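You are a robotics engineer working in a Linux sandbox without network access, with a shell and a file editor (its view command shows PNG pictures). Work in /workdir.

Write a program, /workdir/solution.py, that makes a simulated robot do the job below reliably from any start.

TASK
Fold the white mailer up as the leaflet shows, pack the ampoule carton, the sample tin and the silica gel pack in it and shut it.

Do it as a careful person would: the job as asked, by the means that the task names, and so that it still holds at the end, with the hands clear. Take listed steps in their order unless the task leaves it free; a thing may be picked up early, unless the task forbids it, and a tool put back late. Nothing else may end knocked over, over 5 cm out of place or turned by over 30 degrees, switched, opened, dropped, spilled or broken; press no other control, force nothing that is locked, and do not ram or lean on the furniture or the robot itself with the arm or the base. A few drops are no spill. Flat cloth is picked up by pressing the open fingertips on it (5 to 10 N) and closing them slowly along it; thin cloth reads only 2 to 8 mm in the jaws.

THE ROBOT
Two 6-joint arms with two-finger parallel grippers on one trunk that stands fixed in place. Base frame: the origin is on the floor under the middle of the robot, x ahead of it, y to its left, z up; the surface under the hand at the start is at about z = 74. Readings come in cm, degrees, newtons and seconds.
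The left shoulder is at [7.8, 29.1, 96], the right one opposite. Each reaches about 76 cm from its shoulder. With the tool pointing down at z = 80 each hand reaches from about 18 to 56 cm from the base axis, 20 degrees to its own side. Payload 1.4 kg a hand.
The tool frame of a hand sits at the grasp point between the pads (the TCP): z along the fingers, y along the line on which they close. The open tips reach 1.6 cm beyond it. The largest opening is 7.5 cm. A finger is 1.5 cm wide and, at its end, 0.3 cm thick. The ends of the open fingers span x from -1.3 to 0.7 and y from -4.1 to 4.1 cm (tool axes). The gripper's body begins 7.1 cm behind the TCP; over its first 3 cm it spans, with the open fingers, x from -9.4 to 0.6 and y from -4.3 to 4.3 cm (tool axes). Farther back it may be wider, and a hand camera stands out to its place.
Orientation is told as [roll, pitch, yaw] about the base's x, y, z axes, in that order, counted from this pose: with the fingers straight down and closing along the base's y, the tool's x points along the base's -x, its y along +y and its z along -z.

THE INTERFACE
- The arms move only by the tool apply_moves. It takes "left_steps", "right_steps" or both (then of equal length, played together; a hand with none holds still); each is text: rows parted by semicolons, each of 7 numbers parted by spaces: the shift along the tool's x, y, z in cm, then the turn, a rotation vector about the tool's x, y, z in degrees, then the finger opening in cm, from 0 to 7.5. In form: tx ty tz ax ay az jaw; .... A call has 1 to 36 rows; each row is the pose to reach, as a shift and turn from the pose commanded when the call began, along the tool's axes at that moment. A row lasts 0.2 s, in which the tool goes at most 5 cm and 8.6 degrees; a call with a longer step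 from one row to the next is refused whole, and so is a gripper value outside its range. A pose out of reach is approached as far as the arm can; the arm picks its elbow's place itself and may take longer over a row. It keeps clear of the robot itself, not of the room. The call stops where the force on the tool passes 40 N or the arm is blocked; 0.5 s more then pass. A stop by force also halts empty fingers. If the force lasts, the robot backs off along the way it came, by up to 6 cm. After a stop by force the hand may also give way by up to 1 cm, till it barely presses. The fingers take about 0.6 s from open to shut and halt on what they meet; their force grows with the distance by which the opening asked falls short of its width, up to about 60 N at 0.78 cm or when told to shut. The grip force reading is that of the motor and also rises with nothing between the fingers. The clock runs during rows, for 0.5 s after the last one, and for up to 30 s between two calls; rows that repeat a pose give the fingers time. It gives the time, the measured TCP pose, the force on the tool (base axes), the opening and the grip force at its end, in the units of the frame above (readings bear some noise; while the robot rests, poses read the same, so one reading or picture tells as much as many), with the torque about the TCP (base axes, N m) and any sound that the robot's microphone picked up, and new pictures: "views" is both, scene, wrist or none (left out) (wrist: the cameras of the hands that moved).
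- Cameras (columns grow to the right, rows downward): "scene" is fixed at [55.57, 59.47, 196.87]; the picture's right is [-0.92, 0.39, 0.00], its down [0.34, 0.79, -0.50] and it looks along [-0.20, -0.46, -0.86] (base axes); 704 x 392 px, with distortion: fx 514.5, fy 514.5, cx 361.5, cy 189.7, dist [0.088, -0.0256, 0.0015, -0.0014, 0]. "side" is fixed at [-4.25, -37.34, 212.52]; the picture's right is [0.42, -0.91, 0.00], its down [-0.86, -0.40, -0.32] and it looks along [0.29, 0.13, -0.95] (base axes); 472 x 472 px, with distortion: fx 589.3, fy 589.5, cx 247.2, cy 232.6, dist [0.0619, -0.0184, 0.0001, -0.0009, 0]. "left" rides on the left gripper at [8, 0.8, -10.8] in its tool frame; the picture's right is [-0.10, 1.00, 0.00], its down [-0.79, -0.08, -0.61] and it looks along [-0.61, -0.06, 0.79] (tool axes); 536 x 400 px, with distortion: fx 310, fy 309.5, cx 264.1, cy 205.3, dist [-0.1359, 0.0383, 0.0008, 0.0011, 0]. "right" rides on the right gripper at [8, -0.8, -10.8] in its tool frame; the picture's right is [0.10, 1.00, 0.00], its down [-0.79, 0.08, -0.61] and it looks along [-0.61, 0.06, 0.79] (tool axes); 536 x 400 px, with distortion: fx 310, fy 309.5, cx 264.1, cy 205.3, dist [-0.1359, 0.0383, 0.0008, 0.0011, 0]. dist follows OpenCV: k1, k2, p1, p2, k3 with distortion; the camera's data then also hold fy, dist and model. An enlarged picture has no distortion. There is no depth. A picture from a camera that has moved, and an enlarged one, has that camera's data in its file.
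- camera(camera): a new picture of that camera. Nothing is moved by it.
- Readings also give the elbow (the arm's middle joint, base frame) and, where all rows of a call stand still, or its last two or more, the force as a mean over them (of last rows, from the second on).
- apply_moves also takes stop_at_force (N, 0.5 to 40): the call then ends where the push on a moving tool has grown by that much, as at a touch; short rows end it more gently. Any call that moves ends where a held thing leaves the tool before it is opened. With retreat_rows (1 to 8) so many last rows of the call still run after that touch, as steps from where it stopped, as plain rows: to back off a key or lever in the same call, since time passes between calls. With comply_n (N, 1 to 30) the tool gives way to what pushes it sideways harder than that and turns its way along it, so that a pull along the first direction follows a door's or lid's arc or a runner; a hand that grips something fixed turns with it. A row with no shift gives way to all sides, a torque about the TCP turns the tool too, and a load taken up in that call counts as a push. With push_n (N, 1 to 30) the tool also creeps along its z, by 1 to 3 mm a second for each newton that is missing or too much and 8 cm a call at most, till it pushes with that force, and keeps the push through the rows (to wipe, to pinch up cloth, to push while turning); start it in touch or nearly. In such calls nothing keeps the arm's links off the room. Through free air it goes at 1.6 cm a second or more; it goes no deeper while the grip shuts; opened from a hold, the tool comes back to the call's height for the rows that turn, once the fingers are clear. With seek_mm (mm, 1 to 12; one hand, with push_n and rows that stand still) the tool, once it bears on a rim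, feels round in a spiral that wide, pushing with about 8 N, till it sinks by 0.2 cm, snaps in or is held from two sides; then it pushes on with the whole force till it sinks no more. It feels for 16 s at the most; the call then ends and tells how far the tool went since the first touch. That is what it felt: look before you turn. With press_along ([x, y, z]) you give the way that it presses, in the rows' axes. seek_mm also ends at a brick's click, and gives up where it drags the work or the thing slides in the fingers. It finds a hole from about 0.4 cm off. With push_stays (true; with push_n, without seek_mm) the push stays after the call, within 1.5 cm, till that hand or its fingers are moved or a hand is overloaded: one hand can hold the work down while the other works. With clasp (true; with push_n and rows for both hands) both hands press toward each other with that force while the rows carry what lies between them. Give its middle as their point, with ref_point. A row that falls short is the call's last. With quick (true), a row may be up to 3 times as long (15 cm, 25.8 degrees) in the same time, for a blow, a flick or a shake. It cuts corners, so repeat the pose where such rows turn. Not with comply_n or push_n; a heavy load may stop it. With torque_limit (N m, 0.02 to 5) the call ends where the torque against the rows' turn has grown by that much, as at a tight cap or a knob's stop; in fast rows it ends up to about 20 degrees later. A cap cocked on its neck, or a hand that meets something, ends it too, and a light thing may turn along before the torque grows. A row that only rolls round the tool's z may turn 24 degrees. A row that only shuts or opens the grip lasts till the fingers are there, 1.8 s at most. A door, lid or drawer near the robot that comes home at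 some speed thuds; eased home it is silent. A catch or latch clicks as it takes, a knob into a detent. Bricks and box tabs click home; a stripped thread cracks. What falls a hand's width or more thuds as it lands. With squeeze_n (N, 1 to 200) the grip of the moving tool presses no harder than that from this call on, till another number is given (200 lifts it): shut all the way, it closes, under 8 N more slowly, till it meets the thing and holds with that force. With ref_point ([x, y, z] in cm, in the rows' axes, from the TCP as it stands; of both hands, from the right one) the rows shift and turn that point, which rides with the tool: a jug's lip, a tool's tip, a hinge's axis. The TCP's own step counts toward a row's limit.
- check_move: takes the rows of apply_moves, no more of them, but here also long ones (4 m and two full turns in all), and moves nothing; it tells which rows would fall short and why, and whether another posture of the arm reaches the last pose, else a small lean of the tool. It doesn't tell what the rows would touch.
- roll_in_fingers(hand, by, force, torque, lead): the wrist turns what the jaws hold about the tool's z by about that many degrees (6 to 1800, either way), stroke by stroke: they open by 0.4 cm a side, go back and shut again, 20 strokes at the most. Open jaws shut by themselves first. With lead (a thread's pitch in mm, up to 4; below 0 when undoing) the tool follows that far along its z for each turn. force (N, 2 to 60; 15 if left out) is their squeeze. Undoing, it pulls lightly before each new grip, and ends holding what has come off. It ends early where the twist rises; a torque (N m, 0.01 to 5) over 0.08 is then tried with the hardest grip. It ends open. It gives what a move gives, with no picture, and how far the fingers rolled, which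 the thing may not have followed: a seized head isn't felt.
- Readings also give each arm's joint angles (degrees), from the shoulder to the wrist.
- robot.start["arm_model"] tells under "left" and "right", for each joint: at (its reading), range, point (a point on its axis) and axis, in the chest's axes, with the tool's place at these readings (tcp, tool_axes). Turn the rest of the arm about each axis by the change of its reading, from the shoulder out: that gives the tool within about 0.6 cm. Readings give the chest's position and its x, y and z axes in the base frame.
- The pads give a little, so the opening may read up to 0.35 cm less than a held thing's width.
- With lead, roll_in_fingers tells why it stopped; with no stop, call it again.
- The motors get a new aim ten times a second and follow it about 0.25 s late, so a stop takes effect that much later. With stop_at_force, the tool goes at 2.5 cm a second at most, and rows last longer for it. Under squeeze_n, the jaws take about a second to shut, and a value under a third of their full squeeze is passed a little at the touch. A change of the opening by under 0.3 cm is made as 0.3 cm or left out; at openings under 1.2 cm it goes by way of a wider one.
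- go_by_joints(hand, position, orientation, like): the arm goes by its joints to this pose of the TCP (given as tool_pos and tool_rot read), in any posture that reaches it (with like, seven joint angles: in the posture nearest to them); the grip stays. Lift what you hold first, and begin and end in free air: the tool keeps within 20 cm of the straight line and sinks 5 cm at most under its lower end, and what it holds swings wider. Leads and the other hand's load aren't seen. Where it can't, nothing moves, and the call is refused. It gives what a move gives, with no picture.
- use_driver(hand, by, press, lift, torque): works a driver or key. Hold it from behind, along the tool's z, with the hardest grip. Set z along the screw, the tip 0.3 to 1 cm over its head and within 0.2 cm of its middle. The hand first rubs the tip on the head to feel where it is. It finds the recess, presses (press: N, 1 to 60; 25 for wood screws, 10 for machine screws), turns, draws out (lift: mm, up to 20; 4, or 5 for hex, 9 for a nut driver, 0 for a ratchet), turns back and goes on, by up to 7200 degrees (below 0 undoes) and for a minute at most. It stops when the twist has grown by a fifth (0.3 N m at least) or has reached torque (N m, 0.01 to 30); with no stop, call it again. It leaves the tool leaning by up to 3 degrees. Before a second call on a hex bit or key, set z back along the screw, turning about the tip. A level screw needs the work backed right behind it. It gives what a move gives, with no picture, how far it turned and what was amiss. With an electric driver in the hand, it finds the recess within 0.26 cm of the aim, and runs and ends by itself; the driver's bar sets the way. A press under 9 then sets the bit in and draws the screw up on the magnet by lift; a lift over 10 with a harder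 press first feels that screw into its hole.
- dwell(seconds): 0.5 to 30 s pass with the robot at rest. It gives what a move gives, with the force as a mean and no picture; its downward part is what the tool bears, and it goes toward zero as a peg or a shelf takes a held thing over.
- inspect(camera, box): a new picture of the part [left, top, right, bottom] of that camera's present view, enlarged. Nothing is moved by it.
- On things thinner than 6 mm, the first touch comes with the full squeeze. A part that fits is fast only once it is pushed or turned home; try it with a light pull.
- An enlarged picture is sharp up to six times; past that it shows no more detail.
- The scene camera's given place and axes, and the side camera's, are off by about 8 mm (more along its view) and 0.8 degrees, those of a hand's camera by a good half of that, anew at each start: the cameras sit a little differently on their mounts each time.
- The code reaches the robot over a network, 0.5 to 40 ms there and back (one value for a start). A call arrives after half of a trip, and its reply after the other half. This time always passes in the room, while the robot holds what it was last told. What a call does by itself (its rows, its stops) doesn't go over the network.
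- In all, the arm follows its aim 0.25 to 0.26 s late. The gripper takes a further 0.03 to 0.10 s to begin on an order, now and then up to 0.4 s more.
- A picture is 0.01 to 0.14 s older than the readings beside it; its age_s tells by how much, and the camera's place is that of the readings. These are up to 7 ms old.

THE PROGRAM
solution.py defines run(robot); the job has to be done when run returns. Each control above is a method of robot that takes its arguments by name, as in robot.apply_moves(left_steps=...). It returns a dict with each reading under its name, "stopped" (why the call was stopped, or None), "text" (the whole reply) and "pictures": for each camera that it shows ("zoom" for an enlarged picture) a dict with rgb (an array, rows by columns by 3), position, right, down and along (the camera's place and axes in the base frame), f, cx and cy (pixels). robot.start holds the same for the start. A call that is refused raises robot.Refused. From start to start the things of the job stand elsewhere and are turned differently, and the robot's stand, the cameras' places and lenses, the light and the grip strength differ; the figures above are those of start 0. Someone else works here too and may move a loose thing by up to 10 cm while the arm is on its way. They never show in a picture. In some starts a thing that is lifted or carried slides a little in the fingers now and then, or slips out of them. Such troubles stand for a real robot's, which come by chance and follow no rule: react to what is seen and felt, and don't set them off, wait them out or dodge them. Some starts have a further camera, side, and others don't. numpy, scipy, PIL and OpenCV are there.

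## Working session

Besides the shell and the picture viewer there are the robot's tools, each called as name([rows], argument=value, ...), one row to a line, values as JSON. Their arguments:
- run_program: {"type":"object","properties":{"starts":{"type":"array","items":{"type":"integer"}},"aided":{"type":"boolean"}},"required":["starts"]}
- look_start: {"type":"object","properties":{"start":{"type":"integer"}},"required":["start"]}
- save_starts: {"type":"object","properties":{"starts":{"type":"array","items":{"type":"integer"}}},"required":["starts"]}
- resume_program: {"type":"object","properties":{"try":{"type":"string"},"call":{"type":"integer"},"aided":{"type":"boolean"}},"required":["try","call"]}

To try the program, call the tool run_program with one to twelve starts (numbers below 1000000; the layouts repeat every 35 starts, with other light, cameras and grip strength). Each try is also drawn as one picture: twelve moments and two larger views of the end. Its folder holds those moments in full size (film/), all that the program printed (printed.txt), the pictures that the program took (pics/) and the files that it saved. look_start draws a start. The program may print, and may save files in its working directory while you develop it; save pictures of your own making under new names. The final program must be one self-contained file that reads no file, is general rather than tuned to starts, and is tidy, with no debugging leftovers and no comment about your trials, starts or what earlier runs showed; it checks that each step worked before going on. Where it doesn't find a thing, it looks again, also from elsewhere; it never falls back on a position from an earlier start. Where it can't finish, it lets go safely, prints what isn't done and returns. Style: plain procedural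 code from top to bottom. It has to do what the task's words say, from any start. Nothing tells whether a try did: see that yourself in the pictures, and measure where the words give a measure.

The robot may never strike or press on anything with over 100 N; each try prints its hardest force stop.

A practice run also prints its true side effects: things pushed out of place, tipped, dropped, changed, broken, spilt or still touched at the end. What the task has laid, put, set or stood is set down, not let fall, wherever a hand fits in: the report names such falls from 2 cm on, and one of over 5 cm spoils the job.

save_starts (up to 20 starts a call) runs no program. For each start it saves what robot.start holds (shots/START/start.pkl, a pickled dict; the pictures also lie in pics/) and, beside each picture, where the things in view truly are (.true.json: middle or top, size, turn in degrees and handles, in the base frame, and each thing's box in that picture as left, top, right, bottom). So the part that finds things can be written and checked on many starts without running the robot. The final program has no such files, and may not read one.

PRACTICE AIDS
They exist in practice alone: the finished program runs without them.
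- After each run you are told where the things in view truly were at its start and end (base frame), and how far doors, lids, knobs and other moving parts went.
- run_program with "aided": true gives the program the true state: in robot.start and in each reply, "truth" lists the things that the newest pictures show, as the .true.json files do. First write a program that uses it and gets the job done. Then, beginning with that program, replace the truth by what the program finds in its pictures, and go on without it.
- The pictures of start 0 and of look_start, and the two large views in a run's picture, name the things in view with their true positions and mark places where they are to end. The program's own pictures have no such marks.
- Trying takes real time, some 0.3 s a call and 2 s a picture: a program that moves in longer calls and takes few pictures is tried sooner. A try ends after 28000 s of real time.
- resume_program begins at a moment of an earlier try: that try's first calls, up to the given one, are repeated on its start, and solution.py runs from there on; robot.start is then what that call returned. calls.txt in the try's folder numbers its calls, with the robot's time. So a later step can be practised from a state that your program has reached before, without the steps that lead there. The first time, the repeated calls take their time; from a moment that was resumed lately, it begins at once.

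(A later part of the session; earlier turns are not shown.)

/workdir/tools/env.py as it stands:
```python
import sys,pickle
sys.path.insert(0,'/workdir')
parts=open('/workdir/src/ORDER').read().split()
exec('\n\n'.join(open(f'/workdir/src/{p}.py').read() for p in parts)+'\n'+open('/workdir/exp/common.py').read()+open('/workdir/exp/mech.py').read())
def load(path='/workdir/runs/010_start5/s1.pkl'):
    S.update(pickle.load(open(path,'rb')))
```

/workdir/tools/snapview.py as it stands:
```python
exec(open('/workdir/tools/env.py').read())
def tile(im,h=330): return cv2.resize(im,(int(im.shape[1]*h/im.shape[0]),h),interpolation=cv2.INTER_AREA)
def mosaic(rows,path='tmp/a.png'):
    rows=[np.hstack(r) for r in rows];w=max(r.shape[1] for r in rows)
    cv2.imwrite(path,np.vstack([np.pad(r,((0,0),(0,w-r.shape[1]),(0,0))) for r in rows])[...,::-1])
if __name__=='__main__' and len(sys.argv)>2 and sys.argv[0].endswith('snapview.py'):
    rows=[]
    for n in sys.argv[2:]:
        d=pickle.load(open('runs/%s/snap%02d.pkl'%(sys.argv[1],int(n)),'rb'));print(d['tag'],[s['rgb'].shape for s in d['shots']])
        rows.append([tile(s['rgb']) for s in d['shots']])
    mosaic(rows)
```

```bash
cd /workdir; cat src/lid.py src/model.py; cat exp/mech.py | head -120; wc -l exp/common.py exp/mech.py
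```

```text
# ---------------------------------------------------------------- shutting the lid
def tray_grip(jaw=0, up=0):
    return W(4, -5.9, 4.3 + up), att(180, 42), jaw


def hold_tray(goal):
    """Take the tray by its front wall with the right hand, bring it to goal and hold it down there."""
    drag(goal, tray_grip)
    press("right", 10)
    survey()


def stand_lid():
    """Push the lid from behind until it stays nearly upright."""
    rot, first = att(0, -50, 0, -1), S["angles"]["lid"]

    def at(angle):
        return against("lid", {"back": 89, "lid": angle}, -6, 18.5, rot), rot, 0

    swing("left", W(-22, 2, 14), att(40, -10, 10, -1), 0)
    swing("left", at(min(first - 10, -22))[0] + V(-12, 0, 3), rot, 0)
    if first < -17:
        move({"left": [(at(first - 10)[0] + V(-6, 0, 0), rot, 0), at(first - 10)]}, step=1.5)
        move({"left": [at(angle) for angle in np.linspace(first, 22, 6)]}, step=0.8)
        move({"left": [at(0), at(-22)]}, step=1)
        shift("left", V(-10, 0, 0))
        S["angles"]["lid"] = -7
    survey()


def wing_pose(side, angle, lid, gap=0):
    """The hand's pose while it folds a wing: one finger pushes the wing, the other waits behind the lid."""
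    name, rot = named("wing", side), att(3, -55, 0, side)
    angles = {"back": 90, "lid": lid, name: angle}
    radius, y = np.interp(angle, [60, 130], [4.2, 3.5]), 17.2
    jaw = max(0, radius * np.sin(np.radians(angle)) + np.interp(angle, [0, 60, 100, 125], [0, 1.8, 1.8, 0.7]))
    if angle <= 90:
        p = against(name, angles, (8.21 + radius) * side, y, rot) + rot[:, 1] * side * jaw / 2
    else:
        p = contact(name, angles, (8.21 + radius) * side, y, rot, jaw, finger=-side)
    return p + gap * side * rot[:, 1], rot, jaw


def fold_wing(side, lid):
    """Fold a wing flat against the lid and squeeze both between the fingers."""
    hand = hand_on(side)
    p, rot, _ = wing_pose(side, 0, lid - 6, 1.2)
    swing(hand, p + V(6 * side, 0, 2), rot, 0)
    move({hand: [(p, rot, 0)]}, step=1.5)
    move({hand: [wing_pose(side, angle, lid) for angle in np.linspace(0, 90, 7)]}, step=0.8)
    move({hand: [wing_pose(side, angle, lid) for angle in (105, 120, 135, 150, 162)]}, step=0.6)
    if set_jaw(hand, 0 if side < 0 else 0.3) < 0.4:
        raise Trouble("the %s wing did not fold" % hand)
    S["angles"].update({named("wing", side): 172, "lid": lid})


def leave_wing(side):
    hand = hand_on(side)
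    set_jaw(hand, 2)
    move({hand: [wing_pose(side, angle, -1) for angle in (135, 115, 95, 85)]}, step=1)
    shift(hand, V(7 * side, 0, 3))
    S["angles"][named("wing", side)] = 97


def astride(lid, tuck, radius, wider=0, newtons=0, lean=25):
    """The right hand's pose with one finger on the tuck flap, radius from its crease, and the other behind the lid."""
    angles, tilt = {"back": 90, "lid": lid, "tuck": tuck}, np.interp(lid, [12, 55], [0, 38])
    across, face = turn(X, tilt) @ Y, panel_frames(angles)["lid"][0][:, 2]
    rot = turn(V(1, 0, 0), tilt) @ att(180, lean)
    finger = B(contact("tuck", angles, 1, 23.84 + radius, rot, 1, finger=1)) - across / 2
    to_crease = on_panel("lid", angles, 0, 23.84, -CARD / 2) - finger
    jaw = max(0, max(to_crease @ across, to_crease @ face / (across @ face)) + wider)
    return W(*(finger + across * jaw / 2)), rot, jaw, newtons * normal("tuck", angles)


def crease_tuck():
    """Take the tuck flap between the right hand's fingers and bend it forward, so that it can be pushed from above."""
    def at(angle, jaw=0, up=0, newtons=0):
        rot = turn(V(1, 0, 0), angle) @ att(180, 40)
        return W(*on_panel("tuck", {"back": 90, "tuck": angle}, 1, 25.5)) - up * rot[:, 2], rot, jaw, V(0, newtons, 0)

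    first = S["angles"]["tuck"]
    move({"right": [at(first, 5, 7), at(first, 5)]}, step=1.5)
    move({"right": [at(first)] * 3})
    if not 0.1 < S["reply"]["right_width"] < 0.7:
        raise Trouble("the right hand did not get hold of the tuck flap")
    move({"right": [at(angle, 0, 0, 5) for angle in np.linspace(first, 78, 7)[1:]] + [at(78, 0, 0, 5)]}, step=0.6)
    move({"right": [at(55), at(35), at(35, 3.5), at(35, 3.5, 7)]}, step=1.2)


def fold_tuck():
    """Fold the tuck flap well past square and keep it so between the right hand's fingers."""
    def at(tuck, newtons, wider=0):
        return astride(0.9 * newtons * np.cos(np.radians(tuck)), tuck, 4.4, wider, newtons, np.interp(tuck, [30, 110], [45, 25]))

    p, rot = at(20, 0)[:2]
    move({"right": [(p + V(4, 0, 4), rot, 0), (p, rot, 0)]}, step=1.5)
    knots = ((33, 0), (48, 6), (60, 7), (75, 7, 1), (90, 7, 1.5), (102, 7, 1.5), (112, 6, 1.2))
    move({"right": [at(*knot) for knot in knots]}, step=0.6)
    move({"right": [astride(0, tuck, 4.2) for tuck in (118, 126, 126)]}, step=0.6)


def brace_pose(x, gap, up=0):
    rot = att(95, -7, 50, -1)
    return contact("back", {"back": 90}, -x, 9.3, rot) + V(0, gap, up), rot, 0


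def shut_lid():
    """Fold both wings and the tuck flap, lead them into the tray and press the lid down."""
    hold_tray(np.array([max(35, S["edges"][0, 0] + 7), np.clip(S["box"][1], -1, 3), -92]))
    stand_lid()
    fold_wing(-1, np.clip(S["angles"]["lid"] + 3, -12, 6))
    move({"left": [(*wing_pose(-1, 162, -1)[:2], 0)] * 2}, step=0.5)
    unpinch("right")
    move({"right": [(W(20, -4, 13), *meant_pose("right")[1:3])]})
    S["angles"]["lid"] = -2
    survey()
    fold_wing(1, -2)
    leave_wing(1)
    survey({"wing R": (40, 91, 115)})
    swing("right", W(13, 6, 22.5), att(180, 40), 5)
    if S["angles"]["tuck"] < 28:
        crease_tuck()
    fold_tuck()
    survey({"tuck": (20, 121, 135)})
    if S["angles"]["tuck"] < 100:
        raise Trouble("the tuck flap did not fold")
    leave_wing(-1)
    swing("left", W(-20, 6, 12), att(50, -20, 25, -1), 0)
    swing("left", *brace_pose(13, 2, 2))
    S["angles"]["wing L"] = 135
    survey()
    move({"left": [brace_pose(8, 1.5), brace_pose(3, 1.2)]}, step=1.5)
    move({"left": [brace_pose(3, -0.2)]}, step=0.4)
    knots = ((10, 126, 4.2), (22, 126, 4), (35, 126, 3.8), (48, 126, 3.6), (55, 126, 3.5), (62, 126, 3.4),
             (69, 126, 3.2), (71, 110, 2.8), (71, 100, 2.6))
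    move({"right": [astride(*knot) for knot in knots]}, step=0.6)
    rot = turn(V(1, 0, 0), 25) @ att(180, 25)

    def on_lid(angle, newtons=0):
        return contact("lid", {"back": 90, "lid": angle}, 0, 21.6, rot, 6, finger=-1), rot, 6, -newtons * Z

    move({"right": [on_lid(71)]}, step=0.5)
    move({"right": [on_lid(78, 2), on_lid(86, 4), on_lid(91, 6), on_lid(92, 10), on_lid(92, 10)]}, step=0.4)
    move({"right": [on_lid(85), on_lid(70)]}, step=1)
    shift("right", 7 * Z)
    shift("left", V(0, 1.5, 0), V(-10, 2, 3))
    swing("left", W(-22, 2, 13), att(90, 10, 25, -1), 0)
    S["angles"].update({"back": 91, "lid": 91, "tuck": 88, "wing L": 100, "wing R": 91})


def card_outside(shots, name, **angles):
    """How strongly the shots speak for a panel at these angles where a shut mailer would leave the table bare."""
    number, flat = NAMES.index(name), 0.5 * np.dstack(np.mgrid[-16:17, 25:60])
    rots, shifts = placed_panels(S["box"], {"back": 90, **angles})
    points = flat @ rots[number, :, :2].T + shifts[number]
    corners = np.array([W(x, y, z) for x in (-9.8, 9.8) for y in (-6.5, 6.5) for z in (0, 7.1)])
    score = 0
    for shot in shots:
        eye, white = shot["pose"][0], shot["white"].copy()
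        cv2.fillConvexPoly(white, cv2.convexHull(project(shot, corners)[0].round().astype(np.int32)), np.nan)
        ground = eye[:2] + (points - eye)[..., :2] * (TABLE - eye[2]) / np.minimum(points[..., 2:] - eye[2], -1e-3)
        white = from_above(shot, white, points)[(panel_at(flat) == number) & on_table(ground, 1) & (value_at(S["room"], ground) > 1)]
        score += (white > 0.5).sum() - (white < 0.5).sum()
    return score


def is_shut():
    """Whether neither the lid nor the tuck flap shows outside the tray. If the lid does, its angle is noted."""
    shots = [look(hand) for hand in HANDS] + [zoom_on(W(0, 0, 8)[None], 22)]
    score, lid = max((card_outside(shots, "lid", lid=lid), lid) for lid in range(-40, 86, 3))
    if score > 8:
        S["angles"]["lid"] = lid
    return score <= 8 and all(card_outside(shots, "tuck", lid=88, tuck=tuck) <= 15 for tuck in (45, 60, 75))
# ---------------------------------------------------------------- the mailer's shape
TABLE = 74.0
CARD = 0.25


def mirrored(outline):
    return [(-x, y) for x, y in outline]


def flipped(outline):
    return [(x, -y) for x, y in outline]


def make_panels():
    """Name -> (parent, point on the crease, crease direction, outline), all as on the flat blank.

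    x runs to the mailer's right and y toward its lid. A positive angle folds a panel up."""
    ear = [(9.0, 6.15), (14.2, 6.25), (14.55, 6.65), (14.55, 10.6), (12.05, 12.0), (9.0, 12.25)]
    wall = [(9.32, -6.05), (15.83, -6.05), (15.83, 6.05), (9.32, 6.05)]
    top = [(15.83, -5.7), (16.5, -5.7), (16.5, 5.7), (15.83, 5.7)]
    inner = [(16.5, -5.68), (22.92, -5.37), (22.92, 5.37), (16.5, 5.68)]
    wing = [(8.21, 12.65), (9.8, 13.1), (11.2, 14.1), (12.6, 15.7), (13.88, 17.7), (13.88, 21.45), (8.21, 23.4)]
    tuck = [(7.83, 23.84), (7.83, 27.8), (7.25, 29.1), (5.9, 29.7)]
    notch = [(1.0, -12.42), (0.7, -11.7), (0.0, -11.42), (-0.7, -11.7), (-1.0, -12.42)]
    panels = {
        "base": (None, (0, -5.9), (1, 0), [(-9.32, -5.9), (9.32, -5.9), (9.32, 5.9), (-9.32, 5.9)]),
        "front": ("base", (0, -5.9), (-1, 0), [(-9.0, -12.42), (-9.0, -5.9), (9.0, -5.9), (9.0, -12.42)] + notch),
        "back": ("base", (0, 5.9), (1, 0), [(-9.0, 5.9), (9.0, 5.9), (9.0, 12.4), (-9.0, 12.4)]),
        "lid": ("back", (0, 12.4), (1, 0), [(-8.21, 12.4), (8.21, 12.4), (8.21, 23.84), (-8.21, 23.84)]),
        "tuck": ("lid", (0, 23.84), (1, 0), tuck + mirrored(tuck)[::-1]),
    }
    for name, s in (("R", 1), ("L", -1)):
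        side = list if s > 0 else mirrored
        panels["front ear " + name] = ("front", (9.0 * s, 0), (0, -s), side(flipped(ear)))
        panels["back ear " + name] = ("back", (9.0 * s, 0), (0, -s), side(ear))
        panels["wall " + name] = ("base", (9.32 * s, 0), (0, -s), side(wall))
        panels["top " + name] = ("wall " + name, (15.83 * s, 0), (0, -s), side(top))
        panels["inner " + name] = ("top " + name, (16.5 * s, 0), (0, -s), side(inner))
        panels["wing " + name] = ("lid", (8.21 * s, 0), (0, -s), side(wing))
    return panels


PANELS = make_panels()


def panel_frames(angles):
    """Name -> (rotation, shift) that take a panel from the flat blank to its place when the creases have these angles."""
    frames = {}
    for name, (parent, point, direction, _) in PANELS.items():
        rot, shift = frames.get(parent, (np.eye(3), np.zeros(3)))
        bend, point = turn((*direction, 0), angles.get(name, 0)), np.array([*point, CARD / 2])
        frames[name] = (rot @ bend, shift + rot @ (point - bend @ point))
    return frames


def on_panel(name, angles, x, y, off=0.0):
    """Where a point of a panel is in the mailer's frame; off leads from the card's middle to its inner face."""
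    rot, shift = panel_frames(angles)[name]
    return rot @ (x, y, CARD / 2 + off) + shift
TNAMES={'front wall':'front','back wall':'back','lid':'lid','tuck flap':'tuck'}
for w,c in(('left','L'),('right','R')):TNAMES.update({w+' outer wall':'wall '+c,w+' wall top':'top '+c,w+' inner wall':'inner '+c,w+' front ear':'front ear '+c,w+' back ear':'back ear '+c,w+' lid wing':'wing '+c})
def abbr(k): return {'wall':'O','wing':'W','top':'T','inner':'I'}.get(k[:-2],''.join(w[0] for w in k[:-2].split()))+k[-1] if k[-1] in 'LR' else k[0].upper() if k in('front','back') else k[0]
import inspect
real_survey=survey;real_look=look
def look(name,box=None):
    r=S['robot'].camera(camera=name) if box is None else S['robot'].inspect(camera=name,box=[int(v) for v in box])
    S.setdefault('T',{}).update(truth(r));sh=shot_of(name,r['pictures'][name if box is None else 'zoom']);S.setdefault('took',[]).append(sh)
    return sh
def log(*a): print(*a,file=open('detail.txt','a'))
def survey(ranges=None):
    S['T']={};S['took']=[];old=S['box'].copy();olda=dict(S['angles']);S['nsnap']=S.get('nsnap',0)+1;who=[f.function for f in inspect.stack()[1:4]];who='/'.join([w for w in who if w not in('take_stock','confirm_place','until','<lambda>','staged')][:2]);ok=False
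    try: real_survey(ranges);ok=True
    finally:
        T=S['T'];seen={TNAMES[k]:t['now'] for k,t in T.items() if k in TNAMES};tb=true_box(T)+S.get('boxoff',0) if 'white mailer' in T else S['box']
        pickle.dump(dict(tag=who,shots=[{k:v for k,v in s.items() if k not in('white','hidden','tint','light')} for s in S['took']],box=tb,old=old,olda=olda,ranges=ranges,ang={**S['angles'],**seen},seen=list(seen),error=S['error'],arm=S['arm'],tints=S['tints'],
            q={h:read_joints(h) for h in HANDS},jaw={h:S['reply'][h+'_width'] for h in HANDS}),open('snap%02d.pkl'%S['nsnap'],'wb'))
        e=S['box']-tb;e[2]=wrap(e[2]);A=S['angles'];f=S.get('fit',dict(found={0:0},seen={0:0}))
        bad=['%s%d(true %d)'%(abbr(k),round(A[k]),round(v)) for k,v in seen.items() if abs(A[k]-v)>(9 if k[:3] in('top','inn','win') else 5)]
        line=('%d %s t%.0f'%(S['nsnap'],who,S['reply']['time']),S['box'].round(1),'%d/%d'%(sum(f['found'].values()),sum(f['seen'].values())),' '.join('%s%d'%(abbr(k),round(A[k])) for k in (ranges or {}) if len(ranges)<8),*(['ERR',e.round(1)] if np.abs(e/(.3,.3,1.2)).max()>1 else []),*bad,'' if ok else 'FAILED')
        log(*line,f.get('spread'),{abbr(k):round(v) for k,v in seen.items() if abs(v)>2},T.get('white mailer',{}).get('tilt'))
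        if not ok or len(bad)>1 and S.setdefault('nbad',[0]).append(0) is None and len(S['nbad'])<4:print(*line)
def staged(stages):
    try:
        for f in stages:f();S.pop('took',0);save_state(f.__name__);log('saved',f.__name__,S['reply']['time'])
        print('DONE locked',len(S['locked']),'t',S['reply']['time'])
    except Trouble as e:
        import traceback;print([(x.name,x.lineno) for x in traceback.extract_tb(e.__traceback__)][1:],e)
real_send=send
def trace(tag=''):
    if 'box' not in S:return
    T=truth();m=T.get('white mailer')
    st=[(f.function,f.lineno) for f in inspect.stack()[2:8] if f.function not in('move','send','<lambda>','g','until','staged')]
    ang=' '.join('%s%d'%(abbr(TNAMES[k]),round(t['now'])) for k,t in sorted(T.items()) if k in TNAMES and abs(t['now'])>2.5)
    e=true_box(T)+S.get('boxoff',0)-S['box'] if m else np.zeros(3);e[2]=wrap(e[2]);e[:2]=e[:2]@box_frame()[1][:2,:2]
    fmt=lambda v,d=1:','.join('%.*f'%(d,x) for x in v)
    print('%.0f'%S['reply']['time'],'/'.join('%s:%d'%x for x in st[:2]),*['%s(%s|%s|%.1f,%.0f)'%(h[0].upper(),fmt(B(tip_pose(h)[0])),fmt(force(h)@box_frame()[1],0),S['reply'][h+'_width'],S['reply'][h+'_finger_force']) for h in HANDS],'d',fmt(e),'tilt%d'%m['tilt'] if m and m['tilt'] else '',ang,tag,file=open('trace.txt','a'))
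def send(rows,**k):
    try: r=real_send(rows,**k);trace('' if r else 'TOUCH');return r
    except Trouble as e:
        trace('TROUBLE '+str(e)[:70])
        log('TROUBLE t',S['reply']['time'],[(f.function,f.lineno) for f in inspect.stack()[1:5]],[l[:300] for l in S['reply']['text'].split('\n') if 'out of reach' in l or 'stopped' in l],{h:(B(tip_pose(h)[0]).round(1),force(h)) for h in HANDS});raise
def wshow(tag,names):
    T=truth(S['robot'].camera(camera='scene'));m=T['white mailer']
    print(tag,*[x for h in HANDS for x in(h[0],B(tip_pose(h)[0]).round(1),(force(h)@box_frame()[1]).round().astype(int))],' '.join('%s%d'%(abbr(TNAMES[k]),round(t['now'])) for k,t in T.items() if k in TNAMES and abbr(TNAMES[k]) in names),m['centre'][:2],m['yaw'],m['tilt'] or '')
TN={'carton':'ampoule carton','tin':'sample tin','gel pack':'silica gel pack'}
def spy(name,show=lambda a,r:r):
    f=globals()[name]
    def g(*a,**k):
        try:r=f(*a,**k)
        except Trouble as e:log('  ',name,'TROUBLE',e);raise
        log('  ',name,'t%.0f'%S['reply']['time'],show(a,r));return r
    globals()[name]=g
def thing_err(a,r):
    T=S.get('T',{}).get(TN[a[0]]);p=S['things'].get(a[0])
    if T is None or p is None:return a[0],r,p
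    e=p-np.r_[T['centre'][:2],T['yaw']]-S.get('boxoff',0);e[2]=0 if a[0]=='tin' else (e[2]+90)%180-90
    return '%s %s %s err %s tilt %s'%(a[0],r,p.round(1),e.round(1),T.get('tilt'))
def after_cal(a,r):
    if 'white mailer' in S.get('T',{}):S['boxoff']=S['box']-true_box(S['T']);S['boxoff'][2]=wrap(S['boxoff'][2])
    return '%s of %d off %s misfit %s'%(np.array(r),len(a[0]),S.get('boxoff'),np.array([s['misfit'] for s in S['sightings']]).round(1))
spy('find_thing',thing_err);spy('add_sightings',after_cal);spy('work_place',lambda a,r:(r,S['edges'].ravel()));spy('slide',lambda a,r:a[0]);spy('pick_up',lambda a,r:(a[0],r,S['reply'][hand_for(a[0])+'_width'],float(tip_pose(hand_for(a[0]))[0][2].round(2)),force(hand_for(a[0]))))
spy('set_down',lambda a,r:(a[0],a[1]));spy('seek',lambda a,r:a)
real_move=move
def move(paths,**k):
    if not S.get('slow') or 'stop_at_force' in k or 'push_n' in k:return real_move(paths,**k)
    for i in range(max(map(len,paths.values()))):real_move({h:[p[min(i,len(p)-1)]] for h,p in paths.items()},**k)
    return True
  48 exp/common.py
  68 exp/mech.py
 116 total
```

```bash
cd /workdir; cat src/survey.py; cat tools/fitview.py; grep -n "raise_side" runs/110_start113/detail.txt | cut -c1-250
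```

```text
# ---------------------------------------------------------------- finding the mailer's place and creases
NAMES = list(PANELS)
GRID = 20  # cells per cm in the map of the flat blank


def lineage(name):
    return [name] + lineage(PANELS[name][0]) if name else []


def make_map():
    """For each cell of the flat blank the number of its panel, or -1."""
    cells = np.full((64 * GRID, 64 * GRID), -1, np.int16)
    for number, panel in enumerate(PANELS.values()):
        cv2.fillPoly(cells, [np.round(((np.array(panel[3]) + 32) * GRID - 0.5) * 8).astype(np.int32)], number, shift=3)
    return cells


def panel_at(points):
    cell = np.clip((points[..., :2] + 32) * GRID, 0, 64 * GRID - 1).astype(int)
    return PANEL_MAP[cell[..., 1], cell[..., 0]]


def make_rims():
    """Points on the panels' rims: panel number, place on the flat blank, way off the panel, whether it is a cut edge."""
    rims = []
    for number, (name, panel) in enumerate(PANELS.items()):
        corners = np.array(panel[3])
        for a, b in zip(corners, np.roll(corners, -1, 0)):
            count = max(1, int(np.linalg.norm(b - a) / 0.45))
            out = unit([b[1] - a[1], a[0] - b[0]])
            for p in a + np.outer((np.arange(count) + 0.5) / count, b - a):
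                way = out if panel_at(p - 0.15 * out) == number else -out
                other = panel_at(p + 0.15 * way)
                joined = other >= 0 and (NAMES[other] == panel[0] or PANELS[NAMES[other]][0] == name)
                if not (abs(p[0]) > 22.8 and 1.9 < abs(p[1]) < 4.4):
                    rims.append((number, (*p, CARD / 2), (*way, 0), not joined))
    rims += [(0, (8.75 * sx + 0.24 * e, sy * y, CARD / 2), (-e, 0, 0), True)
             for sx in (1, -1) for sy in (1, -1) for y in (2.3, 2.8, 3.4, 4.0) for e in (1, -1)]
    return [np.array(column) for column in zip(*rims)]


PANEL_MAP = make_map()
RIM_PANEL, RIM_POINT, RIM_OUT, RIM_CUT = make_rims()
MOVES = np.array([[crease in lineage(name) for name in NAMES] for crease in NAMES])  # which panels a crease carries


def arm_balls(hand, q, jaw, camera=True):
    """Balls (x, y, z, radius) that together cover an arm."""
    p, rot, points, _ = true_chain(hand, q)
    tool = lambda *v: p + rot @ v
    wrist = tool(-4.4, 0, -16.6)
    motor = wrist + 7 * unit(points[4] - wrist)
    links = [(points[1], points[2], 6, 6), (points[2], points[3], 7, 5), (points[3], motor, 4.5, 4.5),
             (motor, wrist, 4, 4), (wrist, tool(-4.4, 0, -10), 4, 4.5)]
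    for s in (1, -1):
        links += [(tool(0, s * (jaw / 2 + 0.2), 1.2), tool(-2.6, s * (jaw / 2 + 0.8), -5), 0.8, 3.3),
                  (tool(-1.5, 3 * s, -7.5), tool(-7.5, 3 * s, -7.5), 2.3, 2.3)]
    if camera:
        links += [(tool(0, 0, -13), tool(8, 0, -12.3), 1.2, 1.2), (tool(8, 0, -12.3), tool(9, 0, -13), 2.2, 2.2)]
    return np.vstack([np.linspace([*a, ra], [*b, rb], 2 + int(2 * np.linalg.norm(b - a) / min(ra, rb)))
                      for a, b, ra, rb in links])


def prepare(shot):
    """Add to a shot how white each pixel is, from 0 (as brown as the table) to 1 (card), and where the arms hide things."""
    image = cv2.GaussianBlur(shot["rgb"].astype(np.float32), (0, 0), 0.8) + 6
    shot["tint"], shot["light"] = np.log(image[..., 2] / image[..., 0]), image[..., 0].copy()
    shot["white"] = (shot["tint"] - S["tints"].get(shot["name"], 0)) / 0.42
    shot["pose"] = camera_pose(shot)
    hidden = np.zeros(image.shape[:2], np.uint8)
    for hand, (q, jaw) in shot["arms"].items():
        balls = arm_balls(hand, q, jaw, hand != shot["name"])
        local = (balls[:, :3] - shot["pose"][0]) @ shot["pose"][1]
        for pixel, (x, y, z), radius in zip(project(shot, balls[:, :3])[0], local, balls[:, 3]):
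            if z > radius and x * x + y * y < 3 * z * z:
                cv2.circle(hidden, np.round(pixel).astype(int).tolist(), int(radius * shot["f"][0] / z), 1, -1)
    shot["hidden"] = hidden
    return shot


def placed_panels(box, angles):
    """The rotations and shifts that take each panel from the flat blank to the base frame."""
    origin, axes = box_frame(box)
    frames = panel_frames(angles)
    return np.array([axes @ frames[n][0] for n in NAMES]), np.array([origin + axes @ frames[n][1] for n in NAMES])


def placed_rim(angles):
    """Where the panels' rim points are in the base frame."""
    rots, shifts = placed_panels(S["box"], angles)
    return np.einsum("nij,nj->ni", rots[RIM_PANEL], RIM_POINT) + shifts[RIM_PANEL]


def card_along(eye, points, rots, shifts):
    """For rays from the eye through the points: how far before (below 0) or behind them card is first met."""
    way = points - eye
    start, local = np.einsum("kji,kj->ki", rots, eye - shifts), np.einsum("kji,nj->kni", rots, way)
    t = (CARD / 2 - start[:, 2:]) / (local[..., 2] + 1e-9)
    met = (t > 0) & (panel_at(start[:, None] + t[..., None] * local) == np.arange(len(rots))[:, None])
    return (np.where(met, t, 9).min(0) - 1) * np.linalg.norm(way, axis=1)


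def rims_in(shot, pose, rots, shifts, chosen):
    """The chosen rim points at which white should turn to brown in a picture.

    Gives their numbers, places, pixels, outward directions in the picture and outward pixels per cm of movement."""
    covered = [NAMES.index(name) for name in S["locked"] if "ear" in name]
    number = np.nonzero(chosen & ~np.isin(RIM_PANEL, covered))[0]
    rot, cut = rots[RIM_PANEL[number]], RIM_CUT[number]
    points = np.einsum("nij,nj->ni", rot, RIM_POINT[number]) + shifts[RIM_PANEL[number]]
    out, view = np.einsum("nij,nj->ni", rot, RIM_OUT[number]), unit(pose[0] - points)
    facing = (rot[:, :, 2] * view).sum(1)
    points += rot[:, :, 2] * (np.sign(facing) * CARD / 2)[:, None] + out * np.where(cut, 0, 0.08)[:, None]
    pixels, inside = project(shot, points, pose)
    across = unit(cross(cross(out, rot[:, :, 2]), view) + 1e-9)
    across *= np.sign((across * out).sum(1, keepdims=True))
    keep = inside & (np.abs(facing) > 0.1)
    keep[keep] = shot["hidden"][pixels[keep, 1].astype(int), pixels[keep, 0].astype(int)] == 0
    keep[keep] = card_along(pose[0], points[keep] - 0.15 * across[keep], rots, shifts) > -0.3
    table_behind = points[:, 2] - TABLE < 35 * view[:, 2]
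    keep[keep] = ((cut & ((out * view).sum(1) > 0.3))[keep]
                  | table_behind[keep] & (card_along(pose[0], points[keep] + 0.4 * across[keep], rots, shifts) > 50))
    number, points, pixels, across, along = (v[keep] for v in (number, points, pixels, across, cross(out, rot[:, :, 2])))
    tangent = unit(project(shot, points + 0.01 * along, pose)[0] - pixels + 1e-12)
    moved = (project(shot, points + 0.01 * across, pose)[0] - pixels) / 0.01
    outward = unit(moved - tangent * (moved * tangent).sum(1, keepdims=True) + 1e-12)
    return number, points, pixels, outward, across * (moved * outward).sum(1, keepdims=True)


def edge_profiles(shot, pixels, outward, radius):
    """How clearly white turns to brown, from 0 to 1, at each whole pixel from -radius to radius along the outward way."""
    line = sample(shot["white"], pixels[:, None] + np.arange(-radius - 1.5, radius + 2)[None, :, None] * outward[:, None])
    drop = np.minimum(line[:, :-3], 1.1) - np.maximum(line[:, 3:], -0.1)
    return np.clip(drop - 0.1, 0, None) / (drop.clip(0.1) + 0.25) * np.clip(3 * line[:, :-3] - 0.4, 0, 1)


def search_place(shots, box, angles, chosen, reach):
    """The best place for the mailer within reach cm of box, judged by the chosen rim points."""
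    rots, shifts = placed_panels(box, angles)
    steps = np.linspace(-reach, reach, 17)
    tries = np.stack(np.meshgrid(steps, steps, 4 * steps), -1).reshape(-1, 3)
    score = -((tries / (reach, reach, 4 * reach)) ** 2).sum(1)
    for shot in shots:
        _, points, pixels, outward, gain = (v[::2] for v in rims_in(shot, shot["pose"], rots, shifts, chosen))
        if len(points):
            scale = np.median(np.linalg.norm(gain, axis=1))
            radius, slack = int(2 * reach * scale) + 2, max(1, int(reach / 12 * scale + 0.5))
            profiles = cv2.dilate(edge_profiles(shot, pixels, outward, radius).astype(np.float32), np.ones((1, 2 * slack + 1)))
            profiles[:, [0, -1]] = 0
            spin = np.radians((cross(Z, points - box_frame(box)[0]) * gain).sum(1))
            moved = np.clip(np.c_[gain[:, :2], spin] @ tries.T + radius + 0.5, 0, 2 * radius).astype(int)
            score += np.take_along_axis(profiles, moved, 1).sum(0)
    return box + tries[score.argmax()]


def search_crease(shots, box, angles, name, low, high, unsettled=()):
    """Angles of one crease and how well each fits the pictures."""
    chosen = ~MOVES[[NAMES.index(other) for other in unsettled]].any(0)[RIM_PANEL]
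    tries, scores = np.arange(low, high + 0.1, 2.5), []
    for angle in tries:
        rots, shifts = placed_panels(box, {**angles, name: angle})
        score = 0
        for shot in shots:
            number, _, pixels, outward, gain = rims_in(shot, shot["pose"], rots, shifts, chosen)
            moving = MOVES[NAMES.index(name)][RIM_PANEL[number]]
            apart = pixels[moving, None] - pixels[~moving]
            scale = np.linalg.norm(gain[moving], axis=1, keepdims=True)
            same_edge = ((np.abs((apart * outward[~moving]).sum(2)) < 2.5 + 0.15 * scale)
                         & (np.linalg.norm(apart, axis=2) < 3 + 0.4 * scale) & (outward[moving] @ outward[~moving].T > 0.8))
            fresh = ~moving
            fresh[moving] = ~same_edge.any(1)
            pixels, outward, gain = pixels[fresh], outward[fresh], gain[fresh]
            profiles = edge_profiles(shot, pixels, outward, 6)
            profiles *= np.abs(np.arange(-6, 7)) <= 1 + 0.15 * np.linalg.norm(gain, axis=1, keepdims=True)
            bare = sample(shot["white"], pixels - 5 * outward) < 0.25
            score += (profiles.max(1) - 0.12 - 0.3 * bare).sum() * (1 if shot["name"] in HANDS else 0.5)
        scores.append(score)
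    return tries, np.array(scores)


def refine(shots, box, angles, doubt):
    """Fit the place and all creases closely. doubt tells how far each crease may be from its angle.

    Gives the place, the angles, and how many rim points of each panel were found and were in view."""
    count = 3 + len(NAMES)
    spread = np.r_[1, 1, 4, [doubt.get(name, 1.5) for name in NAMES]]
    for shot in shots:
        spread = np.r_[spread, np.repeat((0.1, 0.4) if shot["name"] in HANDS else (0.04, 0.01), 3) * (1 + shot.get("load", 0) / 8)]
    spread[3], change = 1e-3, np.zeros(len(spread))
    for tolerance in (0.35, 0.25, 0.15, 0.1):
        now = {name: angles.get(name, 0) + change[3 + i] for i, name in enumerate(NAMES)}
        rots, shifts = placed_panels(box + change[:3], now)
        hinges = np.einsum("kij,kj->ki", rots, [(*panel[1], CARD / 2) for panel in PANELS.values()]) + shifts
        axes = np.einsum("kij,kj->ki", rots, [(*panel[2], 0) for panel in PANELS.values()])
        rows, offsets, panels, seen = [], [], [], []
        for i, shot in enumerate(shots):
            own = slice(count + 6 * i, count + 6 * i + 6)
            pose = nudged(shot["pose"], change[own])
            number, points, pixels, outward, gain = rims_in(shot, pose, rots, shifts, RIM_PANEL >= 0)
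            scale = np.linalg.norm(gain, axis=1, keepdims=True)
            profiles = edge_profiles(shot, pixels, outward, 16)
            best = (profiles * np.exp(-0.5 * (np.arange(-15.9, 17) / (1 + 2 * tolerance * scale)) ** 2)).argmax(1)
            around = np.clip(best[:, None] + np.arange(-2, 3), 0, 32)
            mass = np.take_along_axis(profiles, around, 1) ** 2 + 1e-9
            clear = mass[:, 2] > 0.06
            gain, jac = gain / scale, np.zeros((len(points), len(spread)))
            jac[:, :2], jac[:, 2] = gain[:, :2], np.radians((cross(Z, points - box_frame(box)[0]) * gain).sum(1))
            jac[:, 3:count] = (np.radians((cross(axes[:, None], points - hinges[:, None]) * gain).sum(2))
                               * MOVES[:, RIM_PANEL[number]]).T
            jac[:, own] = np.c_[-gain, -np.radians(cross(points - pose[0], gain))]
            rows.append(jac[clear])
            offsets.append((((mass * around).sum(1) / mass.sum(1) - 16) / scale[:, 0])[clear])
            panels.append(RIM_PANEL[number][clear])
            seen.append(RIM_PANEL[number])
        jac, offsets, panels, seen = np.vstack(rows), *map(np.concatenate, (offsets, panels, seen))
        step = np.zeros(len(spread))
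        for _ in range(5):
            weight = 1 / (1 + ((offsets - jac @ step) / tolerance) ** 2) ** 2 / 0.25 ** 2
            normal = jac.T @ (jac * weight[:, None]) + np.diag(1 / spread ** 2)
            step = np.linalg.solve(normal, jac.T @ (weight * offsets) - change / spread ** 2)
        change += step
    found = np.bincount(panels[np.abs(offsets - jac @ step) < 0.15], minlength=len(NAMES))
    return dict(box=box + change[:3], angles={name: angles.get(name, 0) + change[3 + i] for i, name in enumerate(NAMES)},
                found=dict(zip(NAMES, found)), seen=dict(zip(NAMES, np.bincount(seen, minlength=len(NAMES)))),
                spread=np.sqrt(np.diag(np.linalg.inv(normal)))[:3])


def fit_mailer(shots, box, angles, ranges, reach=1.5):
    """Find the mailer near box. ranges holds (low, high) for the creases that may have moved far from their angles."""
    angles = dict(angles)
    steady = ~MOVES[[NAMES.index(name) for name in ranges]].any(0)[RIM_PANEL]
    while reach > 0.5:
        box = search_place(shots, box, angles, steady, reach)
        reach *= 0.35
    order = sorted(ranges, key=NAMES.index)
    for i, name in enumerate(order):
        tries, scores = search_crease(shots, box, angles, name, *ranges[name], order[i + 1:])
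        angles[name] = tries[(scores - np.minimum(np.abs(tries - angles[name]) / 6, 4)).argmax()]
    return refine(shots, box, angles, {name: 0.3 if name in S["locked"] else 5 if abs(angles[name]) > 3 else 1 for name in NAMES})


def zoom_on(points, margin=3.0):
    """An enlarged picture of these points from the scene camera."""
    scene = S["scene"]
    pixels = project(scene, points, camera_pose(scene))[0]
    margin *= scene["f"][0] / np.linalg.norm(points[0] - scene["pose"][0])
    size = np.array(scene["rgb"].shape[1::-1])
    low = np.clip(pixels.min(0) - margin, 0, size - 30)
    return look("scene", [*low, *np.clip(pixels.max(0) + margin, low + 30, size)])


def survey(ranges=None):
    """Bring S["box"] and S["angles"] up to date.

    ranges holds (least, likely, most) for each crease that may have moved far."""
    angles = {**S["angles"], **{name: likely for name, (_, likely, _) in (ranges or {}).items()}, **S["locked"]}
    ranges = {name: (low, high) for name, (low, _, high) in (ranges or {}).items() if name not in S["locked"]}
    shots = [look(hand) for hand in HANDS]
    for reach in (1.5, 5, 12):
        views = shots + [zoom_on(placed_rim(angles), reach + 1)]
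        fit = fit_mailer(views, S["box"], angles, ranges, reach)
        found, seen = sum(fit["found"].values()), sum(fit["seen"].values())
        if found > max(60, 0.4 * seen) and (fit["spread"] < (0.35, 0.35, 1.8)).all():
            S.update(box=fit["box"], angles=fit["angles"], fit=fit)
            return
    raise Trouble("the mailer is not where it was and cannot be made out")
exec(open('/workdir/tools/snapview.py').read().split("if __name__")[0])
import time,glob
def load_snap(f):
    d=pickle.load(open(f,'rb'));S['error']=d['error'];S['arm']=d['arm'];S['box']=d['box'];S['tints']=d['tints'];d['shots']=d['shots'][:3];S['locked']={k:d['ang'][k] for c in 'LR' for k in NAMES if k.endswith(' '+c) and k[:4]!='wing' and d['ang']['inner '+c]>90}
    for sh in d['shots']:prepare(sh)
    return d
def overlay(sh,box,ang,h=400):
    k=h/sh['rgb'].shape[0];im=tile(sh['rgb'],h).copy();rots,shifts=placed_panels(box,ang)
    cs,_=cv2.findContours(tile(sh['hidden'],h),cv2.RETR_LIST,cv2.CHAIN_APPROX_NONE);cv2.drawContours(im,cs,-1,(0,0,255),1)
    n,P,u,o,g=rims_in(sh,sh['pose'],rots,shifts,RIM_PANEL>=0);e=edge_profiles(sh,u,o,2).max(1)
    for p,v in zip(u,e):cv2.circle(im,tuple(((p+.5)*k).astype(int).tolist()),1,(0,200,0) if v>.25 else (255,0,0),-1)
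    return im
if sys.argv[0].endswith('fitview.py'):
    rows=[]
    for a in sys.argv[1:]:
        r,n=a.split(':');d=load_snap('runs/%s/snap%02d.pkl'%(r,int(n)));f=refine(d['shots'],d['box'],d['ang'],{})
        print(d['tag'],{abbr(k):'%d/%d'%(f['found'][k],f['seen'][k]) for k in NAMES if f['seen'][k]})
        rows.append([overlay(s,f['box'],f['angles']) for s in d['shots']])
    mosaic(rows)
53:31 pinch/raise_side t512 [ 38.6  -0.1 -93.2] 488/661  ERR [0.1 0.3 0.3]  [0.06 0.09 0.12] {'F': 90, 'feL': 79, 'beL': 78, 'B': 83, 'feR': 82, 'WL': 29, 'l': -32} 0
54:32 raise_side/fold_side t516 [ 38.6  -0.2 -93.1] 412/579   [0.06 0.1  0.13] {'F': 90, 'feL': 79, 'beL': 78, 'B': 83, 'feR': 82, 'beR': 76} 0
55:33 raise_side/fold_side t529 [ 38.6   0.4 -92.2] 396/561 OR7  [0.06 0.11 0.1 ] {'F': 78, 'IR': 5, 'feL': 79, 'TR': 6, 'OR': 8, 'beL': 78, 'feR': 82, 'B': 80, 'beR': 76} 0
56:34 raise_side/fold_side t537 [ 38.6   0.5 -92.3] 394/532 OR90  [0.06 0.09 0.17] {'IR': 3, 'F': 78, 'TR': 6, 'feR': 93, 'feL': 79, 'OR': 91, 'beR': 93, 'beL': 78, 'B': 76} 0
58:36 pinch/raise_side t582 [ 38.7   0.5 -92. ] 491/705   [0.06 0.09 0.16] {'F': 88, 'TR': 80, 'feR': 90, 'IR': 100, 'OR': 90, 'beR': 90, 'B': 88, 'WL': 25, 'l': -33, 'feL': 78} 0
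59:37 raise_side/fold_side t585 [ 38.5   0.5 -92.1] 408/611  ERR [0.  0.3 0.2]  [0.06 0.1  0.16] {'F': 88, 'feR': 90, 'IR': 100, 'TR': 80, 'OR': 90, 'beR': 90, 'B': 88, 'feL': 78, 'beL': 78, 'WL': 25, 'l': -33} 0
60:38 raise_side/fold_side t596 [ 38.2  -0.  -92.8] 425/536 OL7 ERR [0.  0.3 0.1]  [0.06 0.11 0.19] {'F': 89, 'IL': 4, 'feR': 90, 'IR': 100, 'TR': 80, 'TL': 5, 'OR': 90, 'beR': 90, 'OL': 8, 'B': 88, 'feL': 78} 0
61:39 raise_side/fold_side t604 [ 38.2  -0.1 -92.8] 264/424 OL68 OL68(true 90)  [0.06 0.1  0.3 ] {'IL': 3, 'F': 89, 'TL': 10, 'feL': 90, 'feR': 90, 'OL': 90, 'IR': 100, 'TR': 80, 'OR': 90, 'beL': 90, 'beR': 90} 0
63:41 pinch/raise_side t622 [ 38.   -0.2 -92.8] 381/630   [0.06 0.09 0.23] {'F': 89, 'TR': 80, 'feR': 90, 'IR': 100, 'OR': 90, 'TL': 7, 'beR': 90, 'B': 88, 'feL': 85, 'WL': 25} 0
64:42 raise_side/fold_side t626 [ 37.9  -0.1 -93. ] 314/545  ERR [0.1 0.3 0. ]  [0.06 0.1  0.25] {'F': 89, 'feR': 90, 'IR': 100, 'TR': 80, 'OR': 90, 'beR': 90, 'B': 88, 'feL': 85, 'TL': 7, 'beL': 84} 0
65:43 raise_side/fold_side t637 [ 37.7  -0.3 -92.9] 319/497 OL17 OL17(true 43)  [0.07 0.12 0.27] {'F': 90, 'feR': 90, 'IR': 100, 'TR': 80, 'OR': 90, 'TL': 7, 'beR': 90, 'OL': 43, 'B': 88, 'feL': 86} 0
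66:44 raise_side/fold_side t645 [ 37.7  -0.3 -92.9] 292/441 OL66 OL66(true 90)  [0.06 0.09 0.29] {'F': 90, 'TL': 10, 'feL': 90, 'feR': 90, 'OL': 90, 'IR': 100, 'TR': 80, 'OR': 90, 'beL': 90, 'beR': 90} 0
68:46 pinch/raise_side t662 [ 37.7  -0.2 -92.9] 415/657   [0.06 0.09 0.23] {'F': 90, 'TR': 80, 'feR': 90, 'IR': 100, 'OR': 90, 'TL': 7, 'beR': 90, 'B': 88, 'feL': 86, 'l': -34} 0
69:47 raise_side/fold_side t665 [ 37.4  -0.2 -93.2] 333/555   [0.06 0.1  0.25] {'F': 90, 'feR': 90, 'IR': 100, 'TR': 80, 'OR': 90, 'beR': 90, 'B': 88, 'feL': 86, 'TL': 7, 'beL': 84} 0
70:48 raise_side/fold_side t676 [ 37.4  -0.4 -93. ] 323/511 OL18 OL18(true 47)  [0.07 0.12 0.27] {'F': 90, 'feR': 90, 'IR': 100, 'TR': 80, 'OR': 90, 'TL': 7, 'beR': 90, 'OL': 47, 'B': 88, 'feL': 86} 0
71:49 raise_side/fold_side t684 [ 37.4  -0.4 -93. ] 366/499 OL91  [0.06 0.08 0.25] {'F': 90, 'TL': 7, 'feL': 90, 'feR': 90, 'OL': 90, 'IR': 100, 'TR': 80, 'OR': 90, 'beL': 90, 'beR': 90} 0
```

```bash
cd /workdir; cat tools/snapview.py; python3 tools/fitview.py 110_start113:39 110_start113:49; ls tmp/*.png | tail -3
```

```text
exec(open('/workdir/tools/env.py').read())
def tile(im,h=330): return cv2.resize(im,(int(im.shape[1]*h/im.shape[0]),h),interpolation=cv2.INTER_AREA)
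def mosaic(rows,path='tmp/a.png'):
    rows=[np.hstack(r) for r in rows];w=max(r.shape[1] for r in rows)
    cv2.imwrite(path,np.vstack([np.pad(r,((0,0),(0,w-r.shape[1]),(0,0))) for r in rows])[...,::-1])
if __name__=='__main__' and len(sys.argv)>2 and sys.argv[0].endswith('snapview.py'):
    rows=[]
    for n in sys.argv[2:]:
        d=pickle.load(open('runs/%s/snap%02d.pkl'%(sys.argv[1],int(n)),'rb'));print(d['tag'],[s['rgb'].shape for s in d['shots']])
        rows.append([tile(s['rgb']) for s in d['shots']])
    mosaic(rows)
raise_side/fold_side {'b': '43/77', 'F': '31/32', 'B': '25/31', 'l': '4/13', 't': '42/42', 'OR': '27/28', 'TR': '14/14', 'IR': '3/22', 'WR': '33/36', 'feL': '5/14', 'beL': '1/28', 'OL': '85/92', 'TL': '1/1', 'IL': '14/16', 'WL': '32/46'}
raise_side/fold_side {'b': '43/78', 'F': '32/32', 'B': '26/31', 'l': '3/12', 't': '42/42', 'OR': '28/29', 'TR': '14/14', 'IR': '4/22', 'WR': '34/35', 'feL': '0/12', 'beL': '1/28', 'OL': '85/92', 'TL': '1/1', 'IL': '14/16', 'WL': '37/46'}
tmp/a.png
tmp/b.png
tmp/m.png
```

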